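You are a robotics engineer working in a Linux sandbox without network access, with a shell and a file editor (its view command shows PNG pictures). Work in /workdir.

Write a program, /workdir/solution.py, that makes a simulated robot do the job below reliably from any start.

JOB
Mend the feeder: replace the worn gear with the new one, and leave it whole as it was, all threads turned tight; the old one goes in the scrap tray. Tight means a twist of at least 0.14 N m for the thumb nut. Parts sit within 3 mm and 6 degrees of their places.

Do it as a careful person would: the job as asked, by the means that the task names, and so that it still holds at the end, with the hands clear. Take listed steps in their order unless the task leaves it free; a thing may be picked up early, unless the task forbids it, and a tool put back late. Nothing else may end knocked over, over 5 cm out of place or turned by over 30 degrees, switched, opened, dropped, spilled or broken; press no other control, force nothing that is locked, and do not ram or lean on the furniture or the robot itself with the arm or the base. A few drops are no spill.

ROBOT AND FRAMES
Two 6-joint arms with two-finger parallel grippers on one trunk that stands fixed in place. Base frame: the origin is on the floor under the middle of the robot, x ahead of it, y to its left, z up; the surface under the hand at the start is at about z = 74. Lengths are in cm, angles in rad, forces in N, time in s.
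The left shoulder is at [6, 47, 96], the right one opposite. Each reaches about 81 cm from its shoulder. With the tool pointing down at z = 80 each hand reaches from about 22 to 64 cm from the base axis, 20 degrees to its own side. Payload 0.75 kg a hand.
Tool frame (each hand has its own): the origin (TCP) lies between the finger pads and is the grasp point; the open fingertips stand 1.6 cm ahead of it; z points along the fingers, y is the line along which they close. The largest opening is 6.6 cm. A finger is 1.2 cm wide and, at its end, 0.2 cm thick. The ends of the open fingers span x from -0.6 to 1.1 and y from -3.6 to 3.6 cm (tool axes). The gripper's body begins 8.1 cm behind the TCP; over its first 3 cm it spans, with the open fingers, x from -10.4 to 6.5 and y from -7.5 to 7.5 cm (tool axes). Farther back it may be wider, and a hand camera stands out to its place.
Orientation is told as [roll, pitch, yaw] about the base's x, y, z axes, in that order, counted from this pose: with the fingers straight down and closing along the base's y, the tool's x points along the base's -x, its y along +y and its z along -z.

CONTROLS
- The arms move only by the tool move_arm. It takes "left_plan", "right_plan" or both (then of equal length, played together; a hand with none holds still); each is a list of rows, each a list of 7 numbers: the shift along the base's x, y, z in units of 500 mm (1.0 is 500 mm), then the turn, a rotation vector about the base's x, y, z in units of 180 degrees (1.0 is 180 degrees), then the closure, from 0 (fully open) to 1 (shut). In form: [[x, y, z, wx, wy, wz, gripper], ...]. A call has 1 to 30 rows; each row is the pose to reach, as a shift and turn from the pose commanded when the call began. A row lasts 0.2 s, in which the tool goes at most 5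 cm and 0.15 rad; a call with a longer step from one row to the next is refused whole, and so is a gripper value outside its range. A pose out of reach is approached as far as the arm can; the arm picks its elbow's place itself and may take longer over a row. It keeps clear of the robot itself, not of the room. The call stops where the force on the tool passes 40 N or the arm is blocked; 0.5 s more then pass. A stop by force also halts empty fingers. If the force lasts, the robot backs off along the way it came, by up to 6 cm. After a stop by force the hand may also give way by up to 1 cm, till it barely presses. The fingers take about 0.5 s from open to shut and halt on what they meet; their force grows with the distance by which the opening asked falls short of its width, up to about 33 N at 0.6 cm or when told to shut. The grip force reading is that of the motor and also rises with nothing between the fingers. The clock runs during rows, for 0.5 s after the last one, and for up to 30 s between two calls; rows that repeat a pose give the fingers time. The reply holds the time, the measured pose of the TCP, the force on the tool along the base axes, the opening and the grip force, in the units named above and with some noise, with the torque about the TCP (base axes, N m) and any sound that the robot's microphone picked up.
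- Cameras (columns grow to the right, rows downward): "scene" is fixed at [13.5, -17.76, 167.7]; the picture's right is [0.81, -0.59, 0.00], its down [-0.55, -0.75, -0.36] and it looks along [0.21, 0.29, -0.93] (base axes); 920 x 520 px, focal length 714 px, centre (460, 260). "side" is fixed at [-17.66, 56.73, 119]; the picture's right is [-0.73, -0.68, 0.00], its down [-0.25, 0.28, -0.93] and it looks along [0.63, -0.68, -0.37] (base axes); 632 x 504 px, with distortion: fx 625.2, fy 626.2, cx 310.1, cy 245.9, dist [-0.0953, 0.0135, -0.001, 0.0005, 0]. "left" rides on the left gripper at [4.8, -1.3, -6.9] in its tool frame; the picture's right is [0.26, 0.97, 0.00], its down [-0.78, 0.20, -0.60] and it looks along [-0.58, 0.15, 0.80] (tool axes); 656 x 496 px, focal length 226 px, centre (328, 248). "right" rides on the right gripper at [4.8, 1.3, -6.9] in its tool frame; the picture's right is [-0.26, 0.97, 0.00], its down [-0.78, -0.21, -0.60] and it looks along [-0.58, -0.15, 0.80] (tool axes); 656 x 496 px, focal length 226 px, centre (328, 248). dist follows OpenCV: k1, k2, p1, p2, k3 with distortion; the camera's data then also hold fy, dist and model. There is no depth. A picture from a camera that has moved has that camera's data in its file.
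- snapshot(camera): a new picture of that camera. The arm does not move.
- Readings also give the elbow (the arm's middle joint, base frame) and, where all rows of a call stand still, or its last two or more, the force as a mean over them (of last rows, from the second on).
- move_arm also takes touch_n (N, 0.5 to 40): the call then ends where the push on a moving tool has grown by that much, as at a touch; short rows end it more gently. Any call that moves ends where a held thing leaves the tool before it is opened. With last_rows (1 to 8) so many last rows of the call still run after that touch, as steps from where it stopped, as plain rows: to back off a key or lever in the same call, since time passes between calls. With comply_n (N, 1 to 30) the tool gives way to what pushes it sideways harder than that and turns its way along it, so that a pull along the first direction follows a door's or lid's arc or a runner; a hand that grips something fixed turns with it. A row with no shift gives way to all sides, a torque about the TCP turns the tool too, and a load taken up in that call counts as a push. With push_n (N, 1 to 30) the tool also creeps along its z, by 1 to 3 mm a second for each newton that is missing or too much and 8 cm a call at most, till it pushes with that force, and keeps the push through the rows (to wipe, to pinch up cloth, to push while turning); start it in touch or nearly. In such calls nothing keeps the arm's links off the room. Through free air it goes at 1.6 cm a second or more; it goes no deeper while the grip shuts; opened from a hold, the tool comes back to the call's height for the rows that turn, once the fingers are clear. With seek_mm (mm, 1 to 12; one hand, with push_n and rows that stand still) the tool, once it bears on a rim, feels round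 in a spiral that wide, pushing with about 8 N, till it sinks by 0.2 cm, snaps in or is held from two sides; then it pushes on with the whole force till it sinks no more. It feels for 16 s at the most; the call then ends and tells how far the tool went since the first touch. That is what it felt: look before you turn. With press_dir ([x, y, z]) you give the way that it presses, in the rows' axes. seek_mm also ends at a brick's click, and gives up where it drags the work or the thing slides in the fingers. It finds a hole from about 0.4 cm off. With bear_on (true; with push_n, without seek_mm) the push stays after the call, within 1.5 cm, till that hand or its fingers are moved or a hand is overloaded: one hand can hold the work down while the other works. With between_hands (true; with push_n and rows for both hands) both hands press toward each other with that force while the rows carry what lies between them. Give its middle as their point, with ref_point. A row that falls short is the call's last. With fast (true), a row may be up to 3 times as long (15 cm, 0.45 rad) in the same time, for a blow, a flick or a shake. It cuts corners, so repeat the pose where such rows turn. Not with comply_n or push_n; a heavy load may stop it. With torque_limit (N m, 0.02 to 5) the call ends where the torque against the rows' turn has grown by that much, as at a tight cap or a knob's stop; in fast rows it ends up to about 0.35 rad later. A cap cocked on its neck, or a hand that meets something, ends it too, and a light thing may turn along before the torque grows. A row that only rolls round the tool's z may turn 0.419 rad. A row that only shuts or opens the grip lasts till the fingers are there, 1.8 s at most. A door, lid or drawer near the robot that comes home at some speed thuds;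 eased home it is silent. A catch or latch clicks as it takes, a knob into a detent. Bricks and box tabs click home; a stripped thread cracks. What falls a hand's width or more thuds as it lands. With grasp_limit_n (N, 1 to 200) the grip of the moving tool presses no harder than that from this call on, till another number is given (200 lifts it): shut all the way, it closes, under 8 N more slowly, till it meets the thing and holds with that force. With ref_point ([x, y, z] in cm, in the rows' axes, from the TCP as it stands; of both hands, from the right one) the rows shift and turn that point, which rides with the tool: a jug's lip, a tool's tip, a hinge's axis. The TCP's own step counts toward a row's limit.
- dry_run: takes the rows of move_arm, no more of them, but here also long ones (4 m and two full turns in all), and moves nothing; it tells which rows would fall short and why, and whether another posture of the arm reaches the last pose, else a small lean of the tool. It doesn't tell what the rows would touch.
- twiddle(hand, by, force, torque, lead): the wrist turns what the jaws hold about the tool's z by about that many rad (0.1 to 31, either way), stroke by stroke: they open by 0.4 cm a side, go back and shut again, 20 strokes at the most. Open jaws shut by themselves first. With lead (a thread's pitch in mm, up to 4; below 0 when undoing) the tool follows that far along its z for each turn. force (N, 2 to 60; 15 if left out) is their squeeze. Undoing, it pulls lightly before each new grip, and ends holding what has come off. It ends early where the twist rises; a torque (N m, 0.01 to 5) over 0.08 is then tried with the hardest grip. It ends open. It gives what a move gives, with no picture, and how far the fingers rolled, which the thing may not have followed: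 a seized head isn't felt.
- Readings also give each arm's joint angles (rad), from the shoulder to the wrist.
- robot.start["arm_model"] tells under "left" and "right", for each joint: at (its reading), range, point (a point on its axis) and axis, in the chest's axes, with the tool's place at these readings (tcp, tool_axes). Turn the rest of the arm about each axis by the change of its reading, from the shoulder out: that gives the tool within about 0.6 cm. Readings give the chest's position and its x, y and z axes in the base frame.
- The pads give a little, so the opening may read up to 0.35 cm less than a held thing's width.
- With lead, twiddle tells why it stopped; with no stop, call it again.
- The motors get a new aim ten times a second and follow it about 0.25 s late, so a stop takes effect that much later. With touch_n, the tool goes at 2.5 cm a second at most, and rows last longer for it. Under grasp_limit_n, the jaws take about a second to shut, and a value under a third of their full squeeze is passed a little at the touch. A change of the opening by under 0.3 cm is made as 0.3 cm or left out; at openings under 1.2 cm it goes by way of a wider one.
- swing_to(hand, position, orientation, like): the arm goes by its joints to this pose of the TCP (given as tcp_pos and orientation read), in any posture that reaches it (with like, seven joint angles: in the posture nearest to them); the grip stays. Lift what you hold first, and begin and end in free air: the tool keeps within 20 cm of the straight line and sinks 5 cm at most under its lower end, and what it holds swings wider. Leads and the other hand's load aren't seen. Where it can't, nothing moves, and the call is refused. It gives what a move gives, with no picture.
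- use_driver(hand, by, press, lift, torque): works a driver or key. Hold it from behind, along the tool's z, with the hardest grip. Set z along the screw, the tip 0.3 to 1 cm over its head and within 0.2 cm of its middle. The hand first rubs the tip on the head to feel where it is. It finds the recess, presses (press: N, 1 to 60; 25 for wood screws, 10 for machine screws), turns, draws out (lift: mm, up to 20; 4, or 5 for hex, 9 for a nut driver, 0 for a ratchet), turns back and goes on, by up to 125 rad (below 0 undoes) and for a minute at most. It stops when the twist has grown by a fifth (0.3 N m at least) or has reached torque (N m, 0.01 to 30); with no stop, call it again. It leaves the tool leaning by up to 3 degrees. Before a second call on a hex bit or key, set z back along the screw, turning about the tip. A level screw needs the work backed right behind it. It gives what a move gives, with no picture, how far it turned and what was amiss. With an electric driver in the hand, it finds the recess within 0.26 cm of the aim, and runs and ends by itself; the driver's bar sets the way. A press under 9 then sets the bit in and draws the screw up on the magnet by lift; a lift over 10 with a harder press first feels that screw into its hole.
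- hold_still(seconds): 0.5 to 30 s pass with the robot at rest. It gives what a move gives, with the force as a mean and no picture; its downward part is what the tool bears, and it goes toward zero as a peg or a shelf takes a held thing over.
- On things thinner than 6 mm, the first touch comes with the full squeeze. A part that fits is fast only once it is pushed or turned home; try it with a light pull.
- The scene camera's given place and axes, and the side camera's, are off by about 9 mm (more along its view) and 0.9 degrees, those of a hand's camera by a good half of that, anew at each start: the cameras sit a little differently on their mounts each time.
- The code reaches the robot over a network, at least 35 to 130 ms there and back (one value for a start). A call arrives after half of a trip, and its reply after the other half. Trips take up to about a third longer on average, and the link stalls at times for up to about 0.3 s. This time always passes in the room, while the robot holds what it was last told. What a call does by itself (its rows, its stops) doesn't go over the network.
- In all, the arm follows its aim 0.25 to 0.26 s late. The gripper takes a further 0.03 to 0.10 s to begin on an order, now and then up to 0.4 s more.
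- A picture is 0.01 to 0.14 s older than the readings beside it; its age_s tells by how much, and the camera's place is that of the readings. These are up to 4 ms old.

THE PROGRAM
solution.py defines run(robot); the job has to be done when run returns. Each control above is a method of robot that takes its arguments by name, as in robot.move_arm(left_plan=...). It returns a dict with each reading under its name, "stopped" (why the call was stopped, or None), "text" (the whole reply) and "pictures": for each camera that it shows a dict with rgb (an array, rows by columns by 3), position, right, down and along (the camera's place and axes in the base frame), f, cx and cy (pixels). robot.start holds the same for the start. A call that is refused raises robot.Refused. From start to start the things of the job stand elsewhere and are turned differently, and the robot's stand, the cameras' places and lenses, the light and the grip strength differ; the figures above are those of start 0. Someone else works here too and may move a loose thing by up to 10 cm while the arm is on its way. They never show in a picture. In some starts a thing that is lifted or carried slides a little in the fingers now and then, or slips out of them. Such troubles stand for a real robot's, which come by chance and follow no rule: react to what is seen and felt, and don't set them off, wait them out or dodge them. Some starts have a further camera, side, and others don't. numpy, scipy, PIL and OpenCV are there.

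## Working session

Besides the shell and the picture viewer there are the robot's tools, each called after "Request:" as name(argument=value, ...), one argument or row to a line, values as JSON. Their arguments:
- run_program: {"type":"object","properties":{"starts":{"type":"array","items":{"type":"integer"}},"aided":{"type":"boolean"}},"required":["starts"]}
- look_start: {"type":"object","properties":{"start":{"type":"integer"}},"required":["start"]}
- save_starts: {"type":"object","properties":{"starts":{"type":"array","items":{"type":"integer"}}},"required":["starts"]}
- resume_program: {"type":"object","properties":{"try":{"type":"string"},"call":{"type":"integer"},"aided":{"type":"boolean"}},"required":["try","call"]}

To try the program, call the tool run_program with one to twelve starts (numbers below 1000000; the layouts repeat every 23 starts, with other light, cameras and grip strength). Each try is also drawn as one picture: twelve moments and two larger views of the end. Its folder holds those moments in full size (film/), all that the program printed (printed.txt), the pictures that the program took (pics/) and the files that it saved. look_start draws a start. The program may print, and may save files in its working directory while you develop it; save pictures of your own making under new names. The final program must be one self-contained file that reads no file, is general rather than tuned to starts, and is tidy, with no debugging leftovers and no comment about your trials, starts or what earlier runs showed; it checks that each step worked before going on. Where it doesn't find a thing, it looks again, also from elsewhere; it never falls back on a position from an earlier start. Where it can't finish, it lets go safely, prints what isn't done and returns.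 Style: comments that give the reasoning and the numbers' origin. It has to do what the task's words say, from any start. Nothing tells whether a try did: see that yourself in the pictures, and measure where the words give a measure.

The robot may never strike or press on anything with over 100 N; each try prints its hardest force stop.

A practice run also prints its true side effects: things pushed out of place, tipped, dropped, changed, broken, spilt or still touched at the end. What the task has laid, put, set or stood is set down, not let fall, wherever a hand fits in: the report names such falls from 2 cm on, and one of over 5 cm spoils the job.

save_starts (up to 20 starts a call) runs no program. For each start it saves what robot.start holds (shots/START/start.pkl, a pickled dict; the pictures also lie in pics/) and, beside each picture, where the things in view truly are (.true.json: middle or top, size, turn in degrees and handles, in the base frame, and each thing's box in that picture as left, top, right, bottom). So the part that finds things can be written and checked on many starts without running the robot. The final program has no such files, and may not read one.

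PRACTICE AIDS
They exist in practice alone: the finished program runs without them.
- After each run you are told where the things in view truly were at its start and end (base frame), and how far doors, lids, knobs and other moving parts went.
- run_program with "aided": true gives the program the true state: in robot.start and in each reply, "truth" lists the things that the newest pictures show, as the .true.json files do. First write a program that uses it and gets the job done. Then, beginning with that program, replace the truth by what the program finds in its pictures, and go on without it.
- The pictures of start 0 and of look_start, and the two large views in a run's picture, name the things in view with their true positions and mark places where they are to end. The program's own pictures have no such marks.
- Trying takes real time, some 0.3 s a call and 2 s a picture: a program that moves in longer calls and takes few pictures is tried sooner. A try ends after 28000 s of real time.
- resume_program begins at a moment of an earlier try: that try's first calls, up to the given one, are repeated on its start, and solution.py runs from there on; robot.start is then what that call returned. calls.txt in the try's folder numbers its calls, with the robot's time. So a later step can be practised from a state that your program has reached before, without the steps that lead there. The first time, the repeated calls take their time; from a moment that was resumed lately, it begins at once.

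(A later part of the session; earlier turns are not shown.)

```bash
cd /workdir; cp dev/final_061.py solution.py; for s in 2074 2078 2076; do echo == $s; sed -n '/^CASE/,$p' runs/068_start$s/log.txt | grep '^CASE\|^RESULT\|^MOVE\|^MISHAP\|^DRAW\|^stance\|^sight cover\|^spot\|^REPLAN\|^wiped\|TRUE cover \[-\|held back' | cut -c1-170; done
```

```text
== 2074
CASE trunk 22.00 0 ([22.9, -9.6, 74.4], 89.0, 0)
MOVE find cover #217
sight cover ['1.03 [-18.33  -9.72]', '0.87 [-18.33  -9.72]', '0.72 [-18.31  -8.72]', '0.58 [-18.31  -8.72]']
      TRUE cover [-18.1  -9.6   0. ] est-true [-0.23 -0.12  0.  ] yaw 89.00 tilt 0 est tilt 0.00
MOVE put on cover #218
stance cover yaw -0.00 lean 0.00 to axis 0.00 room 1.42 cost 0.46
DRAW [4.1  1.22 0.  ]
spot cover 1.89 tilt 0.00 [-18.17  -9.6    0.03] moved [0.16 0.12 0.03]
      TRUE cover [-18.1  -9.6   0. ] est-true [-0.07  0.    0.03] yaw 89.00 tilt 0 est tilt 0.00
wiped #242 p [-14.46  -8.33   0.83] off  lean [-0.  -0.2] B 7.4 F [-5 -7] tw -0.05 w 0.31 q2 1.72 lead [ 63 -64 125  -5 -78  74]
MOVE find cover #247
sight cover ['1.01 [-14.77  -8.33]', '1.01 [-14.77  -8.33]', '1.01 [-14.77  -8.33]', '0.86 [-14.77  -8.33]', '0.86 [-14.77  -8.33]']
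      TRUE cover [-14.6  -8.2   0. ] est-true [-0.17 -0.13  0.  ] yaw 89.00 tilt 0 est tilt 0.00
MOVE put on cover #250
stance cover yaw 88.82 lean 0.00 to axis 0.00 room 2.31 cost 0.02
spot cover 1.80 tilt 0.00 [-14.62  -8.21   0.03] moved [0.15 0.11 0.03]
      TRUE cover [-14.6  -8.2   0. ] est-true [-0.02 -0.01  0.03] yaw 89.00 tilt 0 est tilt 0.00
spot cover 1.76 tilt 0.00 [-14.63  -8.13   0.01] moved [-0.01  0.09 -0.02]
      TRUE cover [-14.6  -8.2   0. ] est-true [-0.03  0.07  0.01] yaw 89.00 tilt 0 est tilt 0.00
      TRUE cover [-0.1  0.2 12. ] est-true [ 0.03  0.   -0.03] yaw -90.00 tilt 2 est tilt 1.58
RESULT True 87
      TRUE cover [-14.2  -9.3   3. ] est-true [ 0.1   0.06 -0.03] yaw 89.00 tilt 1 est tilt 0.19
spot cover 1.80 tilt 0.00 [-14.24  -9.55   0.02] moved [ 0.04 -0.03  0.02]
      TRUE cover [-14.3  -9.6   0. ] est-true [0.06 0.05 0.02] yaw 90.00 tilt 0 est tilt 0.00
wiped #363 p [-20.61  -9.29   1.15] off  lean [19.  -1.2] B 6.9 F [6 5] tw 0.13 w 0.29 q2 1.76 lead [-116   88 -178  -52  118  -66]
CASE trunk 20.00 0 ([20.6, -9.4, 74.4], 90.0, 0)
MOVE find cover #371
sight cover ['0.60 [-20.59  -8.54]']
      TRUE cover [-20.4  -9.4   0. ] est-true [-0.19  0.86  0.  ] yaw 90.00 tilt 0 est tilt 0.00
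MOVE put on cover #372
stance cover yaw -0.00 lean 12.00 to axis 12.00 room 2.06 cost 2.56
DRAW [4.36 1.04 0.  ]
spot cover 1.78 tilt 0.00 [-20.35  -9.41   0.01] moved [ 0.24 -0.86  0.01]
      TRUE cover [-20.4  -9.4   0. ] est-true [ 0.05 -0.01  0.01] yaw 90.00 tilt 0 est tilt 0.00
wiped #404 p [-16.24  -8.3    0.88] off  lean [11.8 -0.1] B 7.1 F [-5 -6] tw -0.11 w 0.29 q2 1.66 lead [ 64 -65 130  21 -85  39]
MOVE find cover #409
sight cover ['1.01 [-16.77  -8.53]', '1.01 [-16.77  -8.52]', '0.85 [-16.77  -8.53]', '0.85 [-16.77  -8.52]']
      TRUE cover [-16.6  -8.4   0. ] est-true [-0.17 -0.13  0.  ] yaw 89.00 tilt 0 est tilt 0.00
MOVE put on cover #412
stance cover yaw 60.00 lean 0.00 to axis 0.00 room 1.81 cost 1.05
DRAW [3.54 2.02 0.  ]
spot cover 1.78 tilt 0.00 [-16.45  -8.41  -0.15] moved [ 0.32  0.11 -0.15]
      TRUE cover [-16.6  -8.4   0. ] est-true [ 0.15 -0.01 -0.15] yaw 89.00 tilt 0 est tilt 0.00
wiped #436 p [-13.38  -6.14   0.86] off  lean [-0.6 -0.1] B 6.3 F [-5 -7] tw -0.08 w 0.29 q2 1.61 lead [ 40 -78 150  -1 -87  48]
MOVE find cover #441
sight cover ['0.95 [-13.84  -6.27]', '0.95 [-13.84  -6.27]', '0.95 [-13.84  -6.27]', '0.95 [-13.84  -6.27]', '0.80 [-13.84  -6.27]']
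      TRUE cover [-13.7  -6.2   0. ] est-true [-0.14 -0.07  0.  ] yaw 90.00 tilt 0 est tilt 0.00
MOVE put on cover #444
stance cover yaw 90.13 lean 0.00 to axis 0.00 room 0.62 cost 5.28
spot cover 1.81 tilt 0.00 [-13.79  -6.2    0.22] moved [0.05 0.07 0.22]
      TRUE cover [-13.7  -6.2   0. ] est-true [-0.09 -0.    0.22] yaw 90.00 tilt 0 est tilt 0.00
spot cover 1.76 tilt 0.00 [-13.78  -6.14   0.18] moved [ 0.01  0.06 -0.04]
      TRUE cover [-13.7  -6.2   0. ] est-true [-0.08  0.06  0.18] yaw 90.00 tilt 0 est tilt 0.00
      TRUE cover [-0.1  0.3 11.7] est-true [ 0.01 -0.04  0.28] yaw -89.00 tilt 2 est tilt 1.33
      TRUE cover [-0.1 -0.1  9.9] est-true [-0.02  0.02  0.16] yaw -90.00 tilt 1 est tilt 1.11
RESULT True 122
      TRUE cover [-14.   -8.2   2.8] est-true [-0.05  0.21 -0.06] yaw 124.00 tilt 1 est tilt 0.70
spot cover 1.82 tilt 0.00 [-14.11  -8.14   0.03] moved [0.08 0.15 0.03]
      TRUE cover [-14.1  -8.4   0. ] est-true [-0.01  0.26  0.03] yaw 124.00 tilt 0 est tilt 0.00
wiped #554 p [-19.39  -7.99   1.13] off  lean [18.9 -0.6] B 8.1 F [6 5] tw 0.10 w 0.32 q2 1.66 lead [ -95   79 -156  -39   99  -60]
CASE trunk 21.00 35 ([21.9, -8.2, 74.4], 124.0, 0)
MOVE find cover #562
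sight cover ['1.03 [-19.32  -8.35]', '1.03 [-19.32  -8.35]', '0.87 [-19.32  -8.35]', '0.87 [-19.32  -8.35]']
      TRUE cover [-19.1  -8.2   0. ] est-true [-0.22 -0.15  0.  ] yaw 124.00 tilt 0 est tilt 0.00
MOVE put on cover #563
stance cover yaw -0.00 lean 0.00 to axis 0.00 room 1.60 cost 0.00
DRAW [4.09 1.85 0.  ]
spot cover 1.38 tilt 0.00 [-19.14  -7.97  -0.05] moved [ 0.18  0.39 -0.05]
      TRUE cover [-19.1  -8.2   0. ] est-true [-0.04  0.23 -0.05] yaw 124.00 tilt 0 est tilt 0.00
wiped #587 p [-15.38  -6.15   0.83] off  lean [-0.1 -0.9] B 7.3 F [-5 -8] tw -0.06 w 0.34 q2 1.65 lead [ 58 -74 147  -9 -84  71]
MOVE find cover #591
sight cover ['0.99 [-15.74  -6.48]', '0.99 [-15.74  -6.48]', '0.99 [-15.74  -6.48]', '0.87 [-15.47  -6.87]', '0.84 [-15.74  -6.48]']
      TRUE cover [-15.6  -6.4   0. ] est-true [-0.14 -0.08  0.  ] yaw 124.00 tilt 0 est tilt 0.00
MOVE put on cover #594
stance cover yaw 124.32 lean 0.00 to axis 0.00 room 0.84 cost 3.98
spot cover 1.65 tilt 0.00 [-15.38  -5.95  -0.07] moved [ 0.36  0.53 -0.07]
      TRUE cover [-15.6  -6.4   0. ] est-true [ 0.22  0.45 -0.07] yaw 124.00 tilt 0 est tilt 0.00
spot cover 1.88 tilt 0.00 [-15.36  -5.85  -0.21] moved [ 0.02  0.1  -0.13]
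      TRUE cover [-15.6  -6.4   0. ] est-true [ 0.24  0.55 -0.21] yaw 124.00 tilt 0 est tilt 0.00
      TRUE cover [-0.5  0.  12.3] est-true [ 0.13 -0.03 -0.36] yaw -89.00 tilt 2 est tilt 1.13
      TRUE cover [-0.1  0.1 10.8] est-true [ 0.01 -0.03 -0.12] yaw -90.00 tilt 1 est tilt 1.45
RESULT True 95
      TRUE cover [-10.2 -10.5   3. ] est-true [ 0.18  0.32 -0.04] yaw 73.00 tilt 0 est tilt 0.16
spot cover 1.86 tilt 0.00 [-10.31 -10.57   0.05] moved [-0.07 -0.06  0.05]
      TRUE cover [-10.4 -10.8   0. ] est-true [0.09 0.23 0.05] yaw 74.00 tilt 0 est tilt 0.00
wiped #711 p [ -6.54 -11.57   0.85] off  lean [-0.4 -0.8] B 6.7 F [-6 -4] tw -0.12 w 0.24 q2 1.66 lead [ 76 -28  46 -10 -31  89]
CASE tray [-1  0  0] 0.00 ([34.2, -11.6, 74.4], 73.0, 0)
MOVE find cover #718
sight cover ['0.86 [ -6.85 -11.73]', '0.70 [ -6.85 -11.73]']
MOVE put on cover #719
stance cover yaw 73.56 lean 0.00 to axis 0.00 room -0.71 cost 44.45
MISHAP there is no room for the gripper at the cover #719
MOVE get clear of cover #719
MOVE find cover #723
sight cover ['0.71 [ -6.85 -11.73]', '0.56 [ -6.85 -11.73]']
MOVE put on cover #726
stance cover yaw -106.43 lean 0.00 to axis 0.00 room -0.71 cost 47.62
MISHAP there is no room for the gripper at the cover #726
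MOVE get clear of cover #726
MOVE find cover #730
sight cover ['0.56 [ -6.85 -11.73]', '0.40 [ -6.85 -11.73]']
MOVE put on cover #733
stance cover yaw -30.00 lean 0.00 to axis 0.00 room 0.17 cost 8.50
DRAW [-1.38  4.23  0.  ]
spot cover 1.82 tilt 0.00 [ -6.82 -11.45  -0.  ] moved [ 0.03  0.28 -0.  ]
wiped #751 p [-7.58 -7.8   0.83] off  lean [-0.1 -0.3] B 8.2 F [-3 -8] tw 0.07 w 0.26 q2 1.52 lead [-65 -60 126   1 -80 -70]
MOVE find cover #756
sight cover ['1.04 [-7.86 -8.  ]', '1.04 [-7.86 -8.  ]', '0.89 [-7.86 -8.  ]', '0.89 [-7.86 -8.  ]']
      TRUE cover [-7.8 -7.9  0. ] est-true [-0.06 -0.1   0.  ] yaw 74.00 tilt 0 est tilt 0.00
MOVE put on cover #759
stance cover yaw 73.64 lean 0.00 to axis 0.00 room 0.30 cost 7.19
spot cover 1.84 tilt 0.00 [-7.76 -7.79  0.05] moved [0.11 0.22 0.05]
      TRUE cover [-7.8 -7.9  0. ] est-true [0.04 0.11 0.05] yaw 74.00 tilt 0 est tilt 0.00
spot cover 1.77 tilt 0.00 [-7.74 -7.8   0.05] moved [ 0.02 -0.01  0.  ]
      TRUE cover [-7.8 -7.9  0. ] est-true [0.06 0.1  0.05] yaw 74.00 tilt 0 est tilt 0.00
      TRUE cover [-0.3  0.4 11.9] est-true [-0.03 -0.17  0.12] yaw -89.00 tilt 1 est tilt 0.82
RESULT True 96
spot cover 1.89 tilt 0.00 [ -9.21 -10.49  -0.01] moved [-0.02  0.03 -0.01]
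wiped #869 p [-4.56 -0.37  0.81] off  lean [0.2 0.1] B 8.4 F [ -9 -13] tw 0.02 w 0.22 q2 0.98 lead [ -40 -341  681   -7 -361  -32]
CASE feeder [-1  0  0] 0.30 ([36.1, -0.8, 74.4], -90.0, 0)
MOVE find cover #878
sight cover ['0.93 [-4.91 -0.88]', '0.77 [-4.91 -0.88]']
      TRUE cover [-4.9 -0.8  0. ] est-true [-0.01 -0.08  0.  ] yaw -90.00 tilt 0 est tilt 0.00
MOVE put on cover #879
stance cover yaw -90.16 lean 0.00 to axis 0.00 room -0.85 cost 51.67
MISHAP there is no room for the gripper at the cover #879
MOVE get clear of cover #879
MOVE find cover #883
sight cover ['0.78 [-4.91 -0.88]', '0.63 [-4.91 -0.88]']
      TRUE cover [-4.9 -0.8  0. ] est-true [-0.01 -0.08  0.  ] yaw -90.00 tilt 0 est tilt 0.00
MOVE put on cover #886
stance cover yaw 89.84 lean 0.00 to axis 0.00 room -0.85 cost 54.81
MISHAP there is no room for the gripper at the cover #886
MOVE get clear of cover #886
MOVE find cover #890
sight cover ['0.63 [-4.91 -0.88]', '0.48 [-4.91 -0.88]']
      TRUE cover [-4.9 -0.8  0. ] est-true [-0.01 -0.08  0.  ] yaw -90.00 tilt 0 est tilt 0.00
MOVE put on cover #893
stance cover yaw -0.00 lean 0.00 to axis 0.00 room -0.80 cost 49.16
DRAW [ 3.67 -1.63  0.  ]
spot cover 1.81 tilt 0.00 [-4.92 -0.78 -0.02] moved [-0.02  0.1  -0.02]
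      TRUE cover [-4.9 -0.8  0. ] est-true [-0.02  0.02 -0.02] yaw -90.00 tilt 0 est tilt 0.00
wiped #910 p [-4.34 -0.64  0.81] off  lean [1.1 0.1] B 8.3 F [-18 -14] tw -0.02 w 0.24 q2 0.97 lead [  8 -29  43 -16 -51  67]
MOVE find cover #916
sight cover ['0.48 [-4.91 -0.9 ]', '0.33 [-4.91 -0.9 ]']
      TRUE cover [-4.9 -0.8  0. ] est-true [-0.01 -0.1   0.  ] yaw -90.00 tilt 0 est tilt 0.00
MOVE put on cover #919
stance cover yaw -90.13 lean 0.00 to axis 0.00 room -0.85 cost 56.67
spot cover 1.81 tilt 0.00 [-4.9  -0.85  0.04] moved [0.01 0.05 0.04]
      TRUE cover [-4.9 -0.8  0. ] est-true [-0.   -0.05  0.04] yaw -90.00 tilt 0 est tilt 0.00
spot cover 1.78 tilt 0.00 [-4.9  -0.85  0.05] moved [ 0.01 -0.    0.  ]
      TRUE cover [-4.9 -0.8  0. ] est-true [ 0.   -0.05  0.05] yaw -90.00 tilt 0 est tilt 0.00
MISHAP the fingers came down on something at the cover #926
MOVE get clear of cover #926
MOVE find cover #932
sight cover ['0.34 [-4.91 -0.9 ]', '0.18 [-4.91 -0.9 ]']
sight cover ['0.24 [-4.8  -0.86]', '0.22 [-4.8  -0.87]', '0.22 [-4.8  -0.87]']
sight cover ['0.29 [-4.98 -0.89]', '0.29 [-4.98 -0.89]', '0.18 [-4.96 -0.89]']
sight cover ['0.03 [-5.02 -0.81]']
MISHAP the cover is not to be seen #943
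MOVE get clear of cover #943
MOVE find cover #948
sight cover ['0.93 [-4.91 -0.9 ]', '0.78 [-4.91 -0.9 ]']
      TRUE cover [-4.9 -0.8  0. ] est-true [-0.01 -0.1   0.  ] yaw -90.00 tilt 0 est tilt 0.00
MOVE put on cover #951
stance cover yaw -90.13 lean 0.00 to axis 0.00 room -0.85 cost 51.67
MISHAP there is no room for the gripper at the cover #951
MOVE get clear of cover #951
RESULT False 77
== 2078
CASE trunk 22.00 0 ([22.7, -8.5, 74.4], 91.0, 0)
MOVE find cover #218
sight cover ['1.08 [-18.62  -8.83]', '1.08 [-18.62  -8.83]', '0.92 [-18.62  -8.83]', '0.92 [-18.62  -8.83]']
      TRUE cover [-18.3  -8.5   0. ] est-true [-0.32 -0.33  0.  ] yaw 91.00 tilt 0 est tilt 0.00
MOVE put on cover #219
stance cover yaw 30.00 lean 0.00 to axis 0.00 room 2.10 cost 0.52
DRAW [3.85 2.13 0.  ]
spot cover 1.95 tilt 0.00 [-18.21  -8.35  -0.01] moved [ 0.41  0.47 -0.01]
      TRUE cover [-18.3  -8.5   0. ] est-true [ 0.09  0.15 -0.01] yaw 91.00 tilt 0 est tilt 0.00
wiped #243 p [-14.61  -5.99   0.85] off  lean [-0.3 -0.7] B 7.8 F [-5 -6] tw -0.07 w 0.23 q2 1.62 lead [ 50 -82 160  -6 -93  63]
MOVE find cover #248
sight cover ['0.99 [-15.08  -6.43]', '0.84 [-15.08  -6.43]', '0.82 [-15.06  -7.04]', '0.68 [-15.07  -6.99]', '0.59 [-15.13  -4.15]']
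      TRUE cover [-14.8  -6.2   0. ] est-true [-0.28 -0.23  0.  ] yaw 91.00 tilt 0 est tilt 0.00
MOVE put on cover #251
stance cover yaw 91.39 lean 0.00 to axis 0.00 room 1.41 cost 0.56
spot cover 1.93 tilt 0.00 [-14.96  -6.09   0.04] moved [0.12 0.34 0.04]
      TRUE cover [-14.8  -6.2   0. ] est-true [-0.16  0.11  0.04] yaw 91.00 tilt 0 est tilt 0.00
spot cover 1.92 tilt 0.00 [-14.95  -6.08   0.07] moved [0.   0.01 0.03]
      TRUE cover [-14.8  -6.2   0. ] est-true [-0.15  0.12  0.07] yaw 91.00 tilt 0 est tilt 0.00
      TRUE cover [-0.1 -0.1 10.1] est-true [ 0.02 -0.    0.11] yaw -90.00 tilt 1 est tilt 0.98
RESULT True 86
      TRUE cover [-14.5  -8.4   3.1] est-true [-0.05  0.11 -0.04] yaw 90.00 tilt 2 est tilt 0.89
spot cover 1.94 tilt 0.00 [-14.75  -8.55  -0.01] moved [-0.02  0.12 -0.01]
      TRUE cover [-14.7  -8.7   0. ] est-true [-0.05  0.15 -0.01] yaw 90.00 tilt 0 est tilt 0.00
wiped #368 p [-20.48  -8.2    1.09] off  lean [18.8 -1.1] B 7.8 F [6 4] tw 0.10 w 0.21 q2 1.68 lead [-104   76 -165  -43  115  -66]
CASE trunk 20.00 0 ([21.0, -8.3, 74.4], 90.0, 0)
MOVE find cover #376
sight cover ['1.03 [-20.42  -8.58]', '1.03 [-20.42  -8.58]', '0.87 [-20.42  -8.58]', '0.87 [-20.42  -8.58]']
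      TRUE cover [-20.   -8.3   0. ] est-true [-0.42 -0.28  0.  ] yaw 90.00 tilt 0 est tilt 0.00
MOVE put on cover #377
stance cover yaw -0.00 lean 0.00 to axis 0.00 room 2.41 cost 0.00
DRAW [3.64 1.88 0.  ]
spot cover 0.92 tilt 0.00 [-17.12  -6.76   0.03] moved [3.3  1.81 0.03]
      TRUE cover [-20.   -8.3   0. ] est-true [2.88 1.54 0.03] yaw 90.00 tilt 0 est tilt 0.00
MISHAP the cover is not where it was #386
MOVE get clear of cover #386
MOVE find cover #390
sight cover ['0.89 [-20.42  -8.58]', '0.89 [-20.42  -8.58]', '0.72 [-20.42  -8.58]', '0.72 [-20.42  -8.58]']
      TRUE cover [-20.   -8.3   0. ] est-true [-0.42 -0.28  0.  ] yaw 90.00 tilt 0 est tilt 0.00
MOVE put on cover #393
stance cover yaw 90.00 lean 0.00 to axis 0.00 room 2.06 cost 1.57
DRAW [3.64 1.88 0.  ]
spot cover 1.94 tilt 0.00 [-20.24  -8.23  -0.  ] moved [ 0.18  0.35 -0.  ]
      TRUE cover [-20.   -8.3   0. ] est-true [-0.24  0.07 -0.  ] yaw 90.00 tilt 0 est tilt 0.00
NOTE held back
wiped #426 p [-19.49  -6.89   0.84] off  lean [-0.9 -1.6] B 7.8 F [-4 -6] tw -0.09 w 0.21 q2 1.76 lead [  6 -38  21   2   1   9]
MOVE find cover #430
sight cover ['0.79 [-20.06  -8.21]', '0.79 [-20.06  -8.21]', '0.62 [-20.06  -8.21]', '0.62 [-20.06  -8.21]']
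      TRUE cover [-19.7  -7.9   0. ] est-true [-0.36 -0.31  0.  ] yaw 90.00 tilt 0 est tilt 0.00
MOVE put on cover #433
stance cover yaw -60.00 lean 0.00 to axis 0.00 room 1.70 cost 1.05
DRAW [4.29 0.51 0.  ]
spot cover 1.96 tilt 0.00 [-19.95  -7.98   0.02] moved [0.1  0.23 0.02]
      TRUE cover [-19.7  -7.9   0. ] est-true [-0.25 -0.08  0.02] yaw 90.00 tilt 0 est tilt 0.00
wiped #452 p [-16.13  -7.45   0.78] off  lean [-0.4 -1.1] B 6.5 F [-5 -5] tw -0.06 w 0.21 q2 1.71 lead [ 74 -42  90  -7 -51  85]
MOVE find cover #456
sight cover ['1.06 [-16.43  -7.39]', '1.06 [-16.43  -7.39]', '0.90 [-16.43  -7.39]', '0.90 [-16.43  -7.39]']
      TRUE cover [-16.2  -7.1   0. ] est-true [-0.23 -0.29  0.  ] yaw 90.00 tilt 0 est tilt 0.00
MOVE put on cover #459
stance cover yaw -30.00 lean 0.00 to axis 0.00 room 1.77 cost 0.52
DRAW [ 3.66 -2.31  0.  ]
spot cover 1.93 tilt 0.00 [-16.24  -7.13  -0.05] moved [ 0.19  0.26 -0.05]
      TRUE cover [-16.2  -7.1   0. ] est-true [-0.04 -0.03 -0.05] yaw 90.00 tilt 0 est tilt 0.00
wiped #483 p [-12.93  -8.58   0.74] off  lean [-0.5 -1. ] B 7.2 F [-1  5] tw -0.05 w 0.21 q2 1.70 lead [ 80   1 -12  -5  13  88]
MOVE find cover #487
sight cover ['0.87 [-13.32  -9.3 ]', '0.87 [-13.32  -9.3 ]', '0.80 [-13.32  -7.61]', '0.74 [-13.32  -6.73]', '0.71 [-13.32  -9.3 ]']
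      TRUE cover [-13.1  -8.4   0. ] est-true [-0.22 -0.9   0.  ] yaw 90.00 tilt 0 est tilt 0.00
MOVE put on cover #490
stance cover yaw 90.07 lean 0.00 to axis 0.00 room 1.45 cost 0.30
spot cover 1.82 tilt 0.00 [-13.13  -8.39  -0.08] moved [ 0.18  0.91 -0.08]
      TRUE cover [-13.1  -8.4   0. ] est-true [-0.03  0.01 -0.08] yaw 90.00 tilt 0 est tilt 0.00
spot cover 1.92 tilt 0.00 [-13.18  -8.41  -0.07] moved [-0.04 -0.02  0.01]
      TRUE cover [-13.1  -8.4   0. ] est-true [-0.08 -0.01 -0.07] yaw 90.00 tilt 0 est tilt 0.00
      TRUE cover [-0.1  0.4 12. ] est-true [-0.05 -0.01  0.21] yaw -90.00 tilt 1 est tilt 1.60
      TRUE cover [-0.1 -0.1 10.1] est-true [-0.05 -0.02  0.21] yaw -90.00 tilt 2 est tilt 0.50
RESULT True 168
      TRUE cover [-14.6  -7.7   3.1] est-true [-0.12 -0.03 -0.1 ] yaw 125.00 tilt 2 est tilt 1.64
spot cover 1.96 tilt 0.00 [-14.87  -7.71  -0.02] moved [-0.02  0.05 -0.02]
      TRUE cover [-14.7  -7.7   0. ] est-true [-0.17 -0.01 -0.02] yaw 125.00 tilt 0 est tilt 0.00
wiped #603 p [-19.57  -7.57   1.07] off  lean [19.2 -0.9] B 8.0 F [6 5] tw 0.09 w 0.27 q2 1.62 lead [ -79   70 -143  -36   92  -52]
CASE trunk 21.00 35 ([21.8, -7.8, 74.4], 125.0, 0)
MOVE find cover #612
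sight cover ['1.02 [-19.49  -8.13]', '1.02 [-19.49  -8.13]', '0.85 [-19.49  -8.13]', '0.85 [-19.49  -8.13]']
      TRUE cover [-19.2  -7.8   0. ] est-true [-0.29 -0.33  0.  ] yaw 125.00 tilt 0 est tilt 0.00
MOVE put on cover #613
stance cover yaw -0.00 lean 0.00 to axis 0.00 room 1.54 cost 0.00
DRAW [3.72 2.43 0.  ]
spot cover 1.62 tilt 0.00 [-19.34  -7.8   -0.09] moved [ 0.15  0.32 -0.09]
      TRUE cover [-19.2  -7.8   0. ] est-true [-0.14 -0.   -0.09] yaw 125.00 tilt 0 est tilt 0.00
NOTE held back
wiped #642 p [-18.55  -7.03   0.8 ] off  lean [-0.3 -1.5] B 6.2 F [-3 -7] tw -0.05 w 0.29 q2 1.75 lead [  6 -39  19   0   0   7]
MOVE find cover #647
sight cover ['0.90 [-19.3   -7.81]', '0.90 [-19.3   -7.81]', '0.73 [-19.3   -7.81]', '0.73 [-19.3   -7.81]', '0.38 [-21.71  -4.55]']
      TRUE cover [-19.   -7.5   0. ] est-true [-0.3  -0.31  0.  ] yaw 125.00 tilt 0 est tilt 0.00
MOVE put on cover #650
stance cover yaw 60.00 lean 0.00 to axis 0.00 room 2.49 cost 1.05
DRAW [3.53 2.11 0.  ]
spot cover 1.92 tilt 0.00 [-19.17  -7.55  -0.03] moved [ 0.13  0.26 -0.03]
      TRUE cover [-19.   -7.5   0. ] est-true [-0.17 -0.05 -0.03] yaw 125.00 tilt 0 est tilt 0.00
wiped #674 p [-16.01  -5.01   0.81] off  lean [-0.1 -1.4] B 7.7 F [-5 -7] tw -0.01 w 0.25 q2 1.60 lead [ 45 -74 145  -6 -83  54]
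MOVE find cover #679
sight cover ['1.04 [-16.15  -5.08]', '0.89 [-16.15  -5.08]', '0.62 [-16.51  -5.4 ]', '0.47 [-16.51  -5.4 ]']
      TRUE cover [-15.9  -4.9   0. ] est-true [-0.25 -0.18  0.  ] yaw 125.00 tilt 0 est tilt 0.00
MOVE put on cover #682
stance cover yaw 125.51 lean 0.00 to axis 0.00 room 0.46 cost 6.27
spot cover 1.96 tilt 0.00 [-16.02  -4.87  -0.12] moved [ 0.13  0.21 -0.12]
      TRUE cover [-15.9  -4.9   0. ] est-true [-0.12  0.03 -0.12] yaw 125.00 tilt 0 est tilt 0.00
spot cover 1.96 tilt 0.00 [-16.02  -4.95  -0.12] moved [ 0.   -0.08 -0.  ]
      TRUE cover [-15.9  -4.9   0. ] est-true [-0.12 -0.05 -0.12] yaw 125.00 tilt 0 est tilt 0.00
      TRUE cover [-0.1  0.3 11.9] est-true [-0.08 -0.07 -0.03] yaw -90.00 tilt 0 est tilt 1.35
RESULT True 131
      TRUE cover [-14.3 -17.5   3. ] est-true [-0.14 -0.09 -0.05] yaw -76.00 tilt 2 est tilt 2.87
spot cover 1.94 tilt 0.00 [-14.72 -17.63  -0.11] moved [ 0.04  0.04 -0.11]
      TRUE cover [-14.6 -17.7   0. ] est-true [-0.12  0.07 -0.11] yaw -75.00 tilt 0 est tilt 0.00
wiped #804 p [-12.42 -17.94   0.77] off  lean [ 0.  -0.1] B 11.0 F [-6 -4] tw -0.07 w 0.25 q2 2.00 lead [ 62 -23  49  -1 -34  67]
CASE tray [-1  0  0] 0.00 ([29.0, -18.0, 74.4], -75.0, 0)
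MOVE find cover #812
sight cover ['0.93 [-12.15 -18.46]', '0.93 [-12.15 -18.45]', '0.78 [-12.15 -18.46]', '0.77 [-12.15 -18.45]', '0.46 [-11.34 -21.43]']
      TRUE cover [-12. -18.   0.] est-true [-0.15 -0.46  0.  ] yaw -75.00 tilt 0 est tilt 0.00
MOVE put on cover #813
stance cover yaw -74.87 lean 0.00 to axis 0.00 room -0.65 cost 41.65
MISHAP there is no room for the gripper at the cover #813
MOVE get clear of cover #813
MOVE find cover #817
sight cover ['0.78 [-12.15 -18.45]', '0.78 [-12.15 -18.46]', '0.63 [-12.15 -18.45]', '0.63 [-12.15 -18.46]', '0.51 [-11.52 -20.77]']
      TRUE cover [-12. -18.   0.] est-true [-0.15 -0.45  0.  ] yaw -75.00 tilt 0 est tilt 0.00
MOVE put on cover #820
stance cover yaw 105.07 lean 0.00 to axis 0.00 room -0.65 cost 44.75
MISHAP there is no room for the gripper at the cover #820
MOVE get clear of cover #820
MOVE find cover #824
sight cover ['0.63 [-12.15 -18.46]', '0.63 [-12.15 -18.45]', '0.48 [-12.15 -18.46]', '0.48 [-12.15 -18.45]', '0.47 [-11.34 -21.45]']
      TRUE cover [-12. -18.   0.] est-true [-0.15 -0.46  0.  ] yaw -75.00 tilt 0 est tilt 0.00
MOVE put on cover #827
stance cover yaw -0.00 lean 0.00 to axis 0.00 room -0.57 cost 37.70
DRAW [1.38 3.75 0.  ]
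spot cover 1.88 tilt 0.00 [-12.26 -18.05  -0.03] moved [-0.11  0.41 -0.03]
      TRUE cover [-12. -18.   0.] est-true [-0.26 -0.05 -0.03] yaw -75.00 tilt 0 est tilt 0.00
wiped #845 p [-10.45 -14.77   0.76] off  lean [ 0.3 -0.3] B 6.9 F [-3 -7] tw 0.10 w 0.25 q2 1.84 lead [-20 -78 159  -5 -99 -15]
MOVE find cover #849
sight cover ['1.00 [-10.83 -15.2 ]', '1.00 [-10.83 -15.2 ]', '0.81 [-10.83 -15.2 ]', '0.81 [-10.83 -15.2 ]', '0.58 [ -9.89 -19.65]']
      TRUE cover [-10.7 -14.9   0. ] est-true [-0.13 -0.3   0.  ] yaw -77.00 tilt 0 est tilt 0.00
MOVE put on cover #852
stance cover yaw -77.34 lean 0.00 to axis 0.00 room -2.05 cost 111.93
MISHAP there is no room for the gripper at the cover #852
MOVE get clear of cover #852
MOVE find cover #856
sight cover ['0.86 [-10.83 -15.2 ]', '0.86 [-10.83 -15.2 ]', '0.68 [-10.83 -15.2 ]', '0.68 [-10.83 -15.2 ]', '0.57 [ -9.89 -19.63]']
      TRUE cover [-10.7 -14.9   0. ] est-true [-0.13 -0.3   0.  ] yaw -77.00 tilt 0 est tilt 0.00
MOVE put on cover #859
stance cover yaw 102.64 lean 0.00 to axis 0.00 room -2.05 cost 115.03
MISHAP there is no room for the gripper at the cover #859
MOVE get clear of cover #859
MOVE find cover #863
sight cover ['0.71 [-10.83 -15.2 ]', '0.71 [-10.83 -15.2 ]', '0.56 [ -9.9  -19.66]', '0.53 [-10.83 -15.2 ]', '0.53 [-10.83 -15.2 ]']
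      TRUE cover [-10.7 -14.9   0. ] est-true [-0.13 -0.3   0.  ] yaw -77.00 tilt 0 est tilt 0.00
MOVE put on cover #866
stance cover yaw -30.00 lean 0.00 to axis 0.00 room -1.05 cost 67.03
DRAW [1.06 3.5  0.  ]
spot cover 1.87 tilt 0.00 [-10.91 -14.9   -0.06] moved [-0.08  0.3  -0.06]
      TRUE cover [-10.7 -14.9   0. ] est-true [-0.21 -0.   -0.06] yaw -77.00 tilt 0 est tilt 0.00
wiped #884 p [ -9.44 -11.87   0.79] off  lean [-0.1 -0.7] B 5.6 F [-4 -7] tw 0.10 w 0.27 q2 1.71 lead [-19 -74 147  -5 -87 -19]
RESULT False 77
== 2076
CASE trunk 22.00 0 ([23.3, 4.4, 74.4], 90.0, 0)
MOVE find cover #213
sight cover ['0.58 [-22.26  -1.54]', '0.45 [-22.26  -1.54]']
      TRUE cover [-22.7  -5.6   0. ] est-true [0.44 4.06 0.  ] yaw 90.00 tilt 0 est tilt 0.00
MOVE put on cover #214
stance cover yaw -0.00 lean 0.00 to axis 0.00 room 1.66 cost 0.00
DRAW [4.42 0.14 0.  ]
spot cover 0.51 tilt 0.00 [-18.41  -3.41  -0.01] moved [ 3.85 -1.87 -0.01]
      TRUE cover [-18.7  -9.5   0. ] est-true [ 0.29  6.09 -0.01] yaw 88.00 tilt 0 est tilt 0.00
MISHAP the cover is not where it was #223
MOVE get clear of cover #223
MOVE find cover #227
sight cover ['1.05 [-18.49  -9.45]', '1.05 [-18.49  -9.45]', '0.88 [-18.49  -9.45]', '0.88 [-18.49  -9.45]']
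      TRUE cover [-18.7  -9.5   0. ] est-true [0.21 0.05 0.  ] yaw 88.00 tilt 0 est tilt 0.00
MOVE put on cover #230
stance cover yaw 87.88 lean 0.00 to axis 0.00 room 2.59 cost 0.04
spot cover 1.97 tilt 0.00 [-18.78  -9.6    0.07] moved [-0.29 -0.14  0.07]
      TRUE cover [-18.7  -9.5   0. ] est-true [-0.08 -0.1   0.07] yaw 88.00 tilt 0 est tilt 0.00
spot cover 1.95 tilt 0.00 [-18.8   -9.6    0.06] moved [-0.02  0.   -0.01]
      TRUE cover [-18.7  -9.5   0. ] est-true [-0.1  -0.1   0.06] yaw 88.00 tilt 0 est tilt 0.00
      TRUE cover [-0.1 -0.1 11.7] est-true [-0.06  0.03  0.01] yaw -90.00 tilt 0 est tilt 0.45
RESULT True 79
      TRUE cover [-19.6  -5.4   2.8] est-true [-0.11 -0.08  0.04] yaw 90.00 tilt 0 est tilt 0.50
spot cover 1.96 tilt 0.00 [-19.9   -5.39   0.  ] moved [-0.01 -0.    0.  ]
      TRUE cover [-19.8  -5.3   0. ] est-true [-0.1  -0.09  0.  ] yaw 91.00 tilt 0 est tilt 0.00
wiped #350 p [-25.74  -5.59   0.37] off  lean [19.3  0. ] B 1.0 F [ 3 -3] tw -0.08 w 0.32 q2 1.50 lead [-107   83 -191  -39  115  -57]
CASE trunk 20.00 0 ([16.0, 5.6, 5.0], 99.0, 0)
MOVE find cover #358
sight cover []
sight cover []
sight cover []
sight cover []
```

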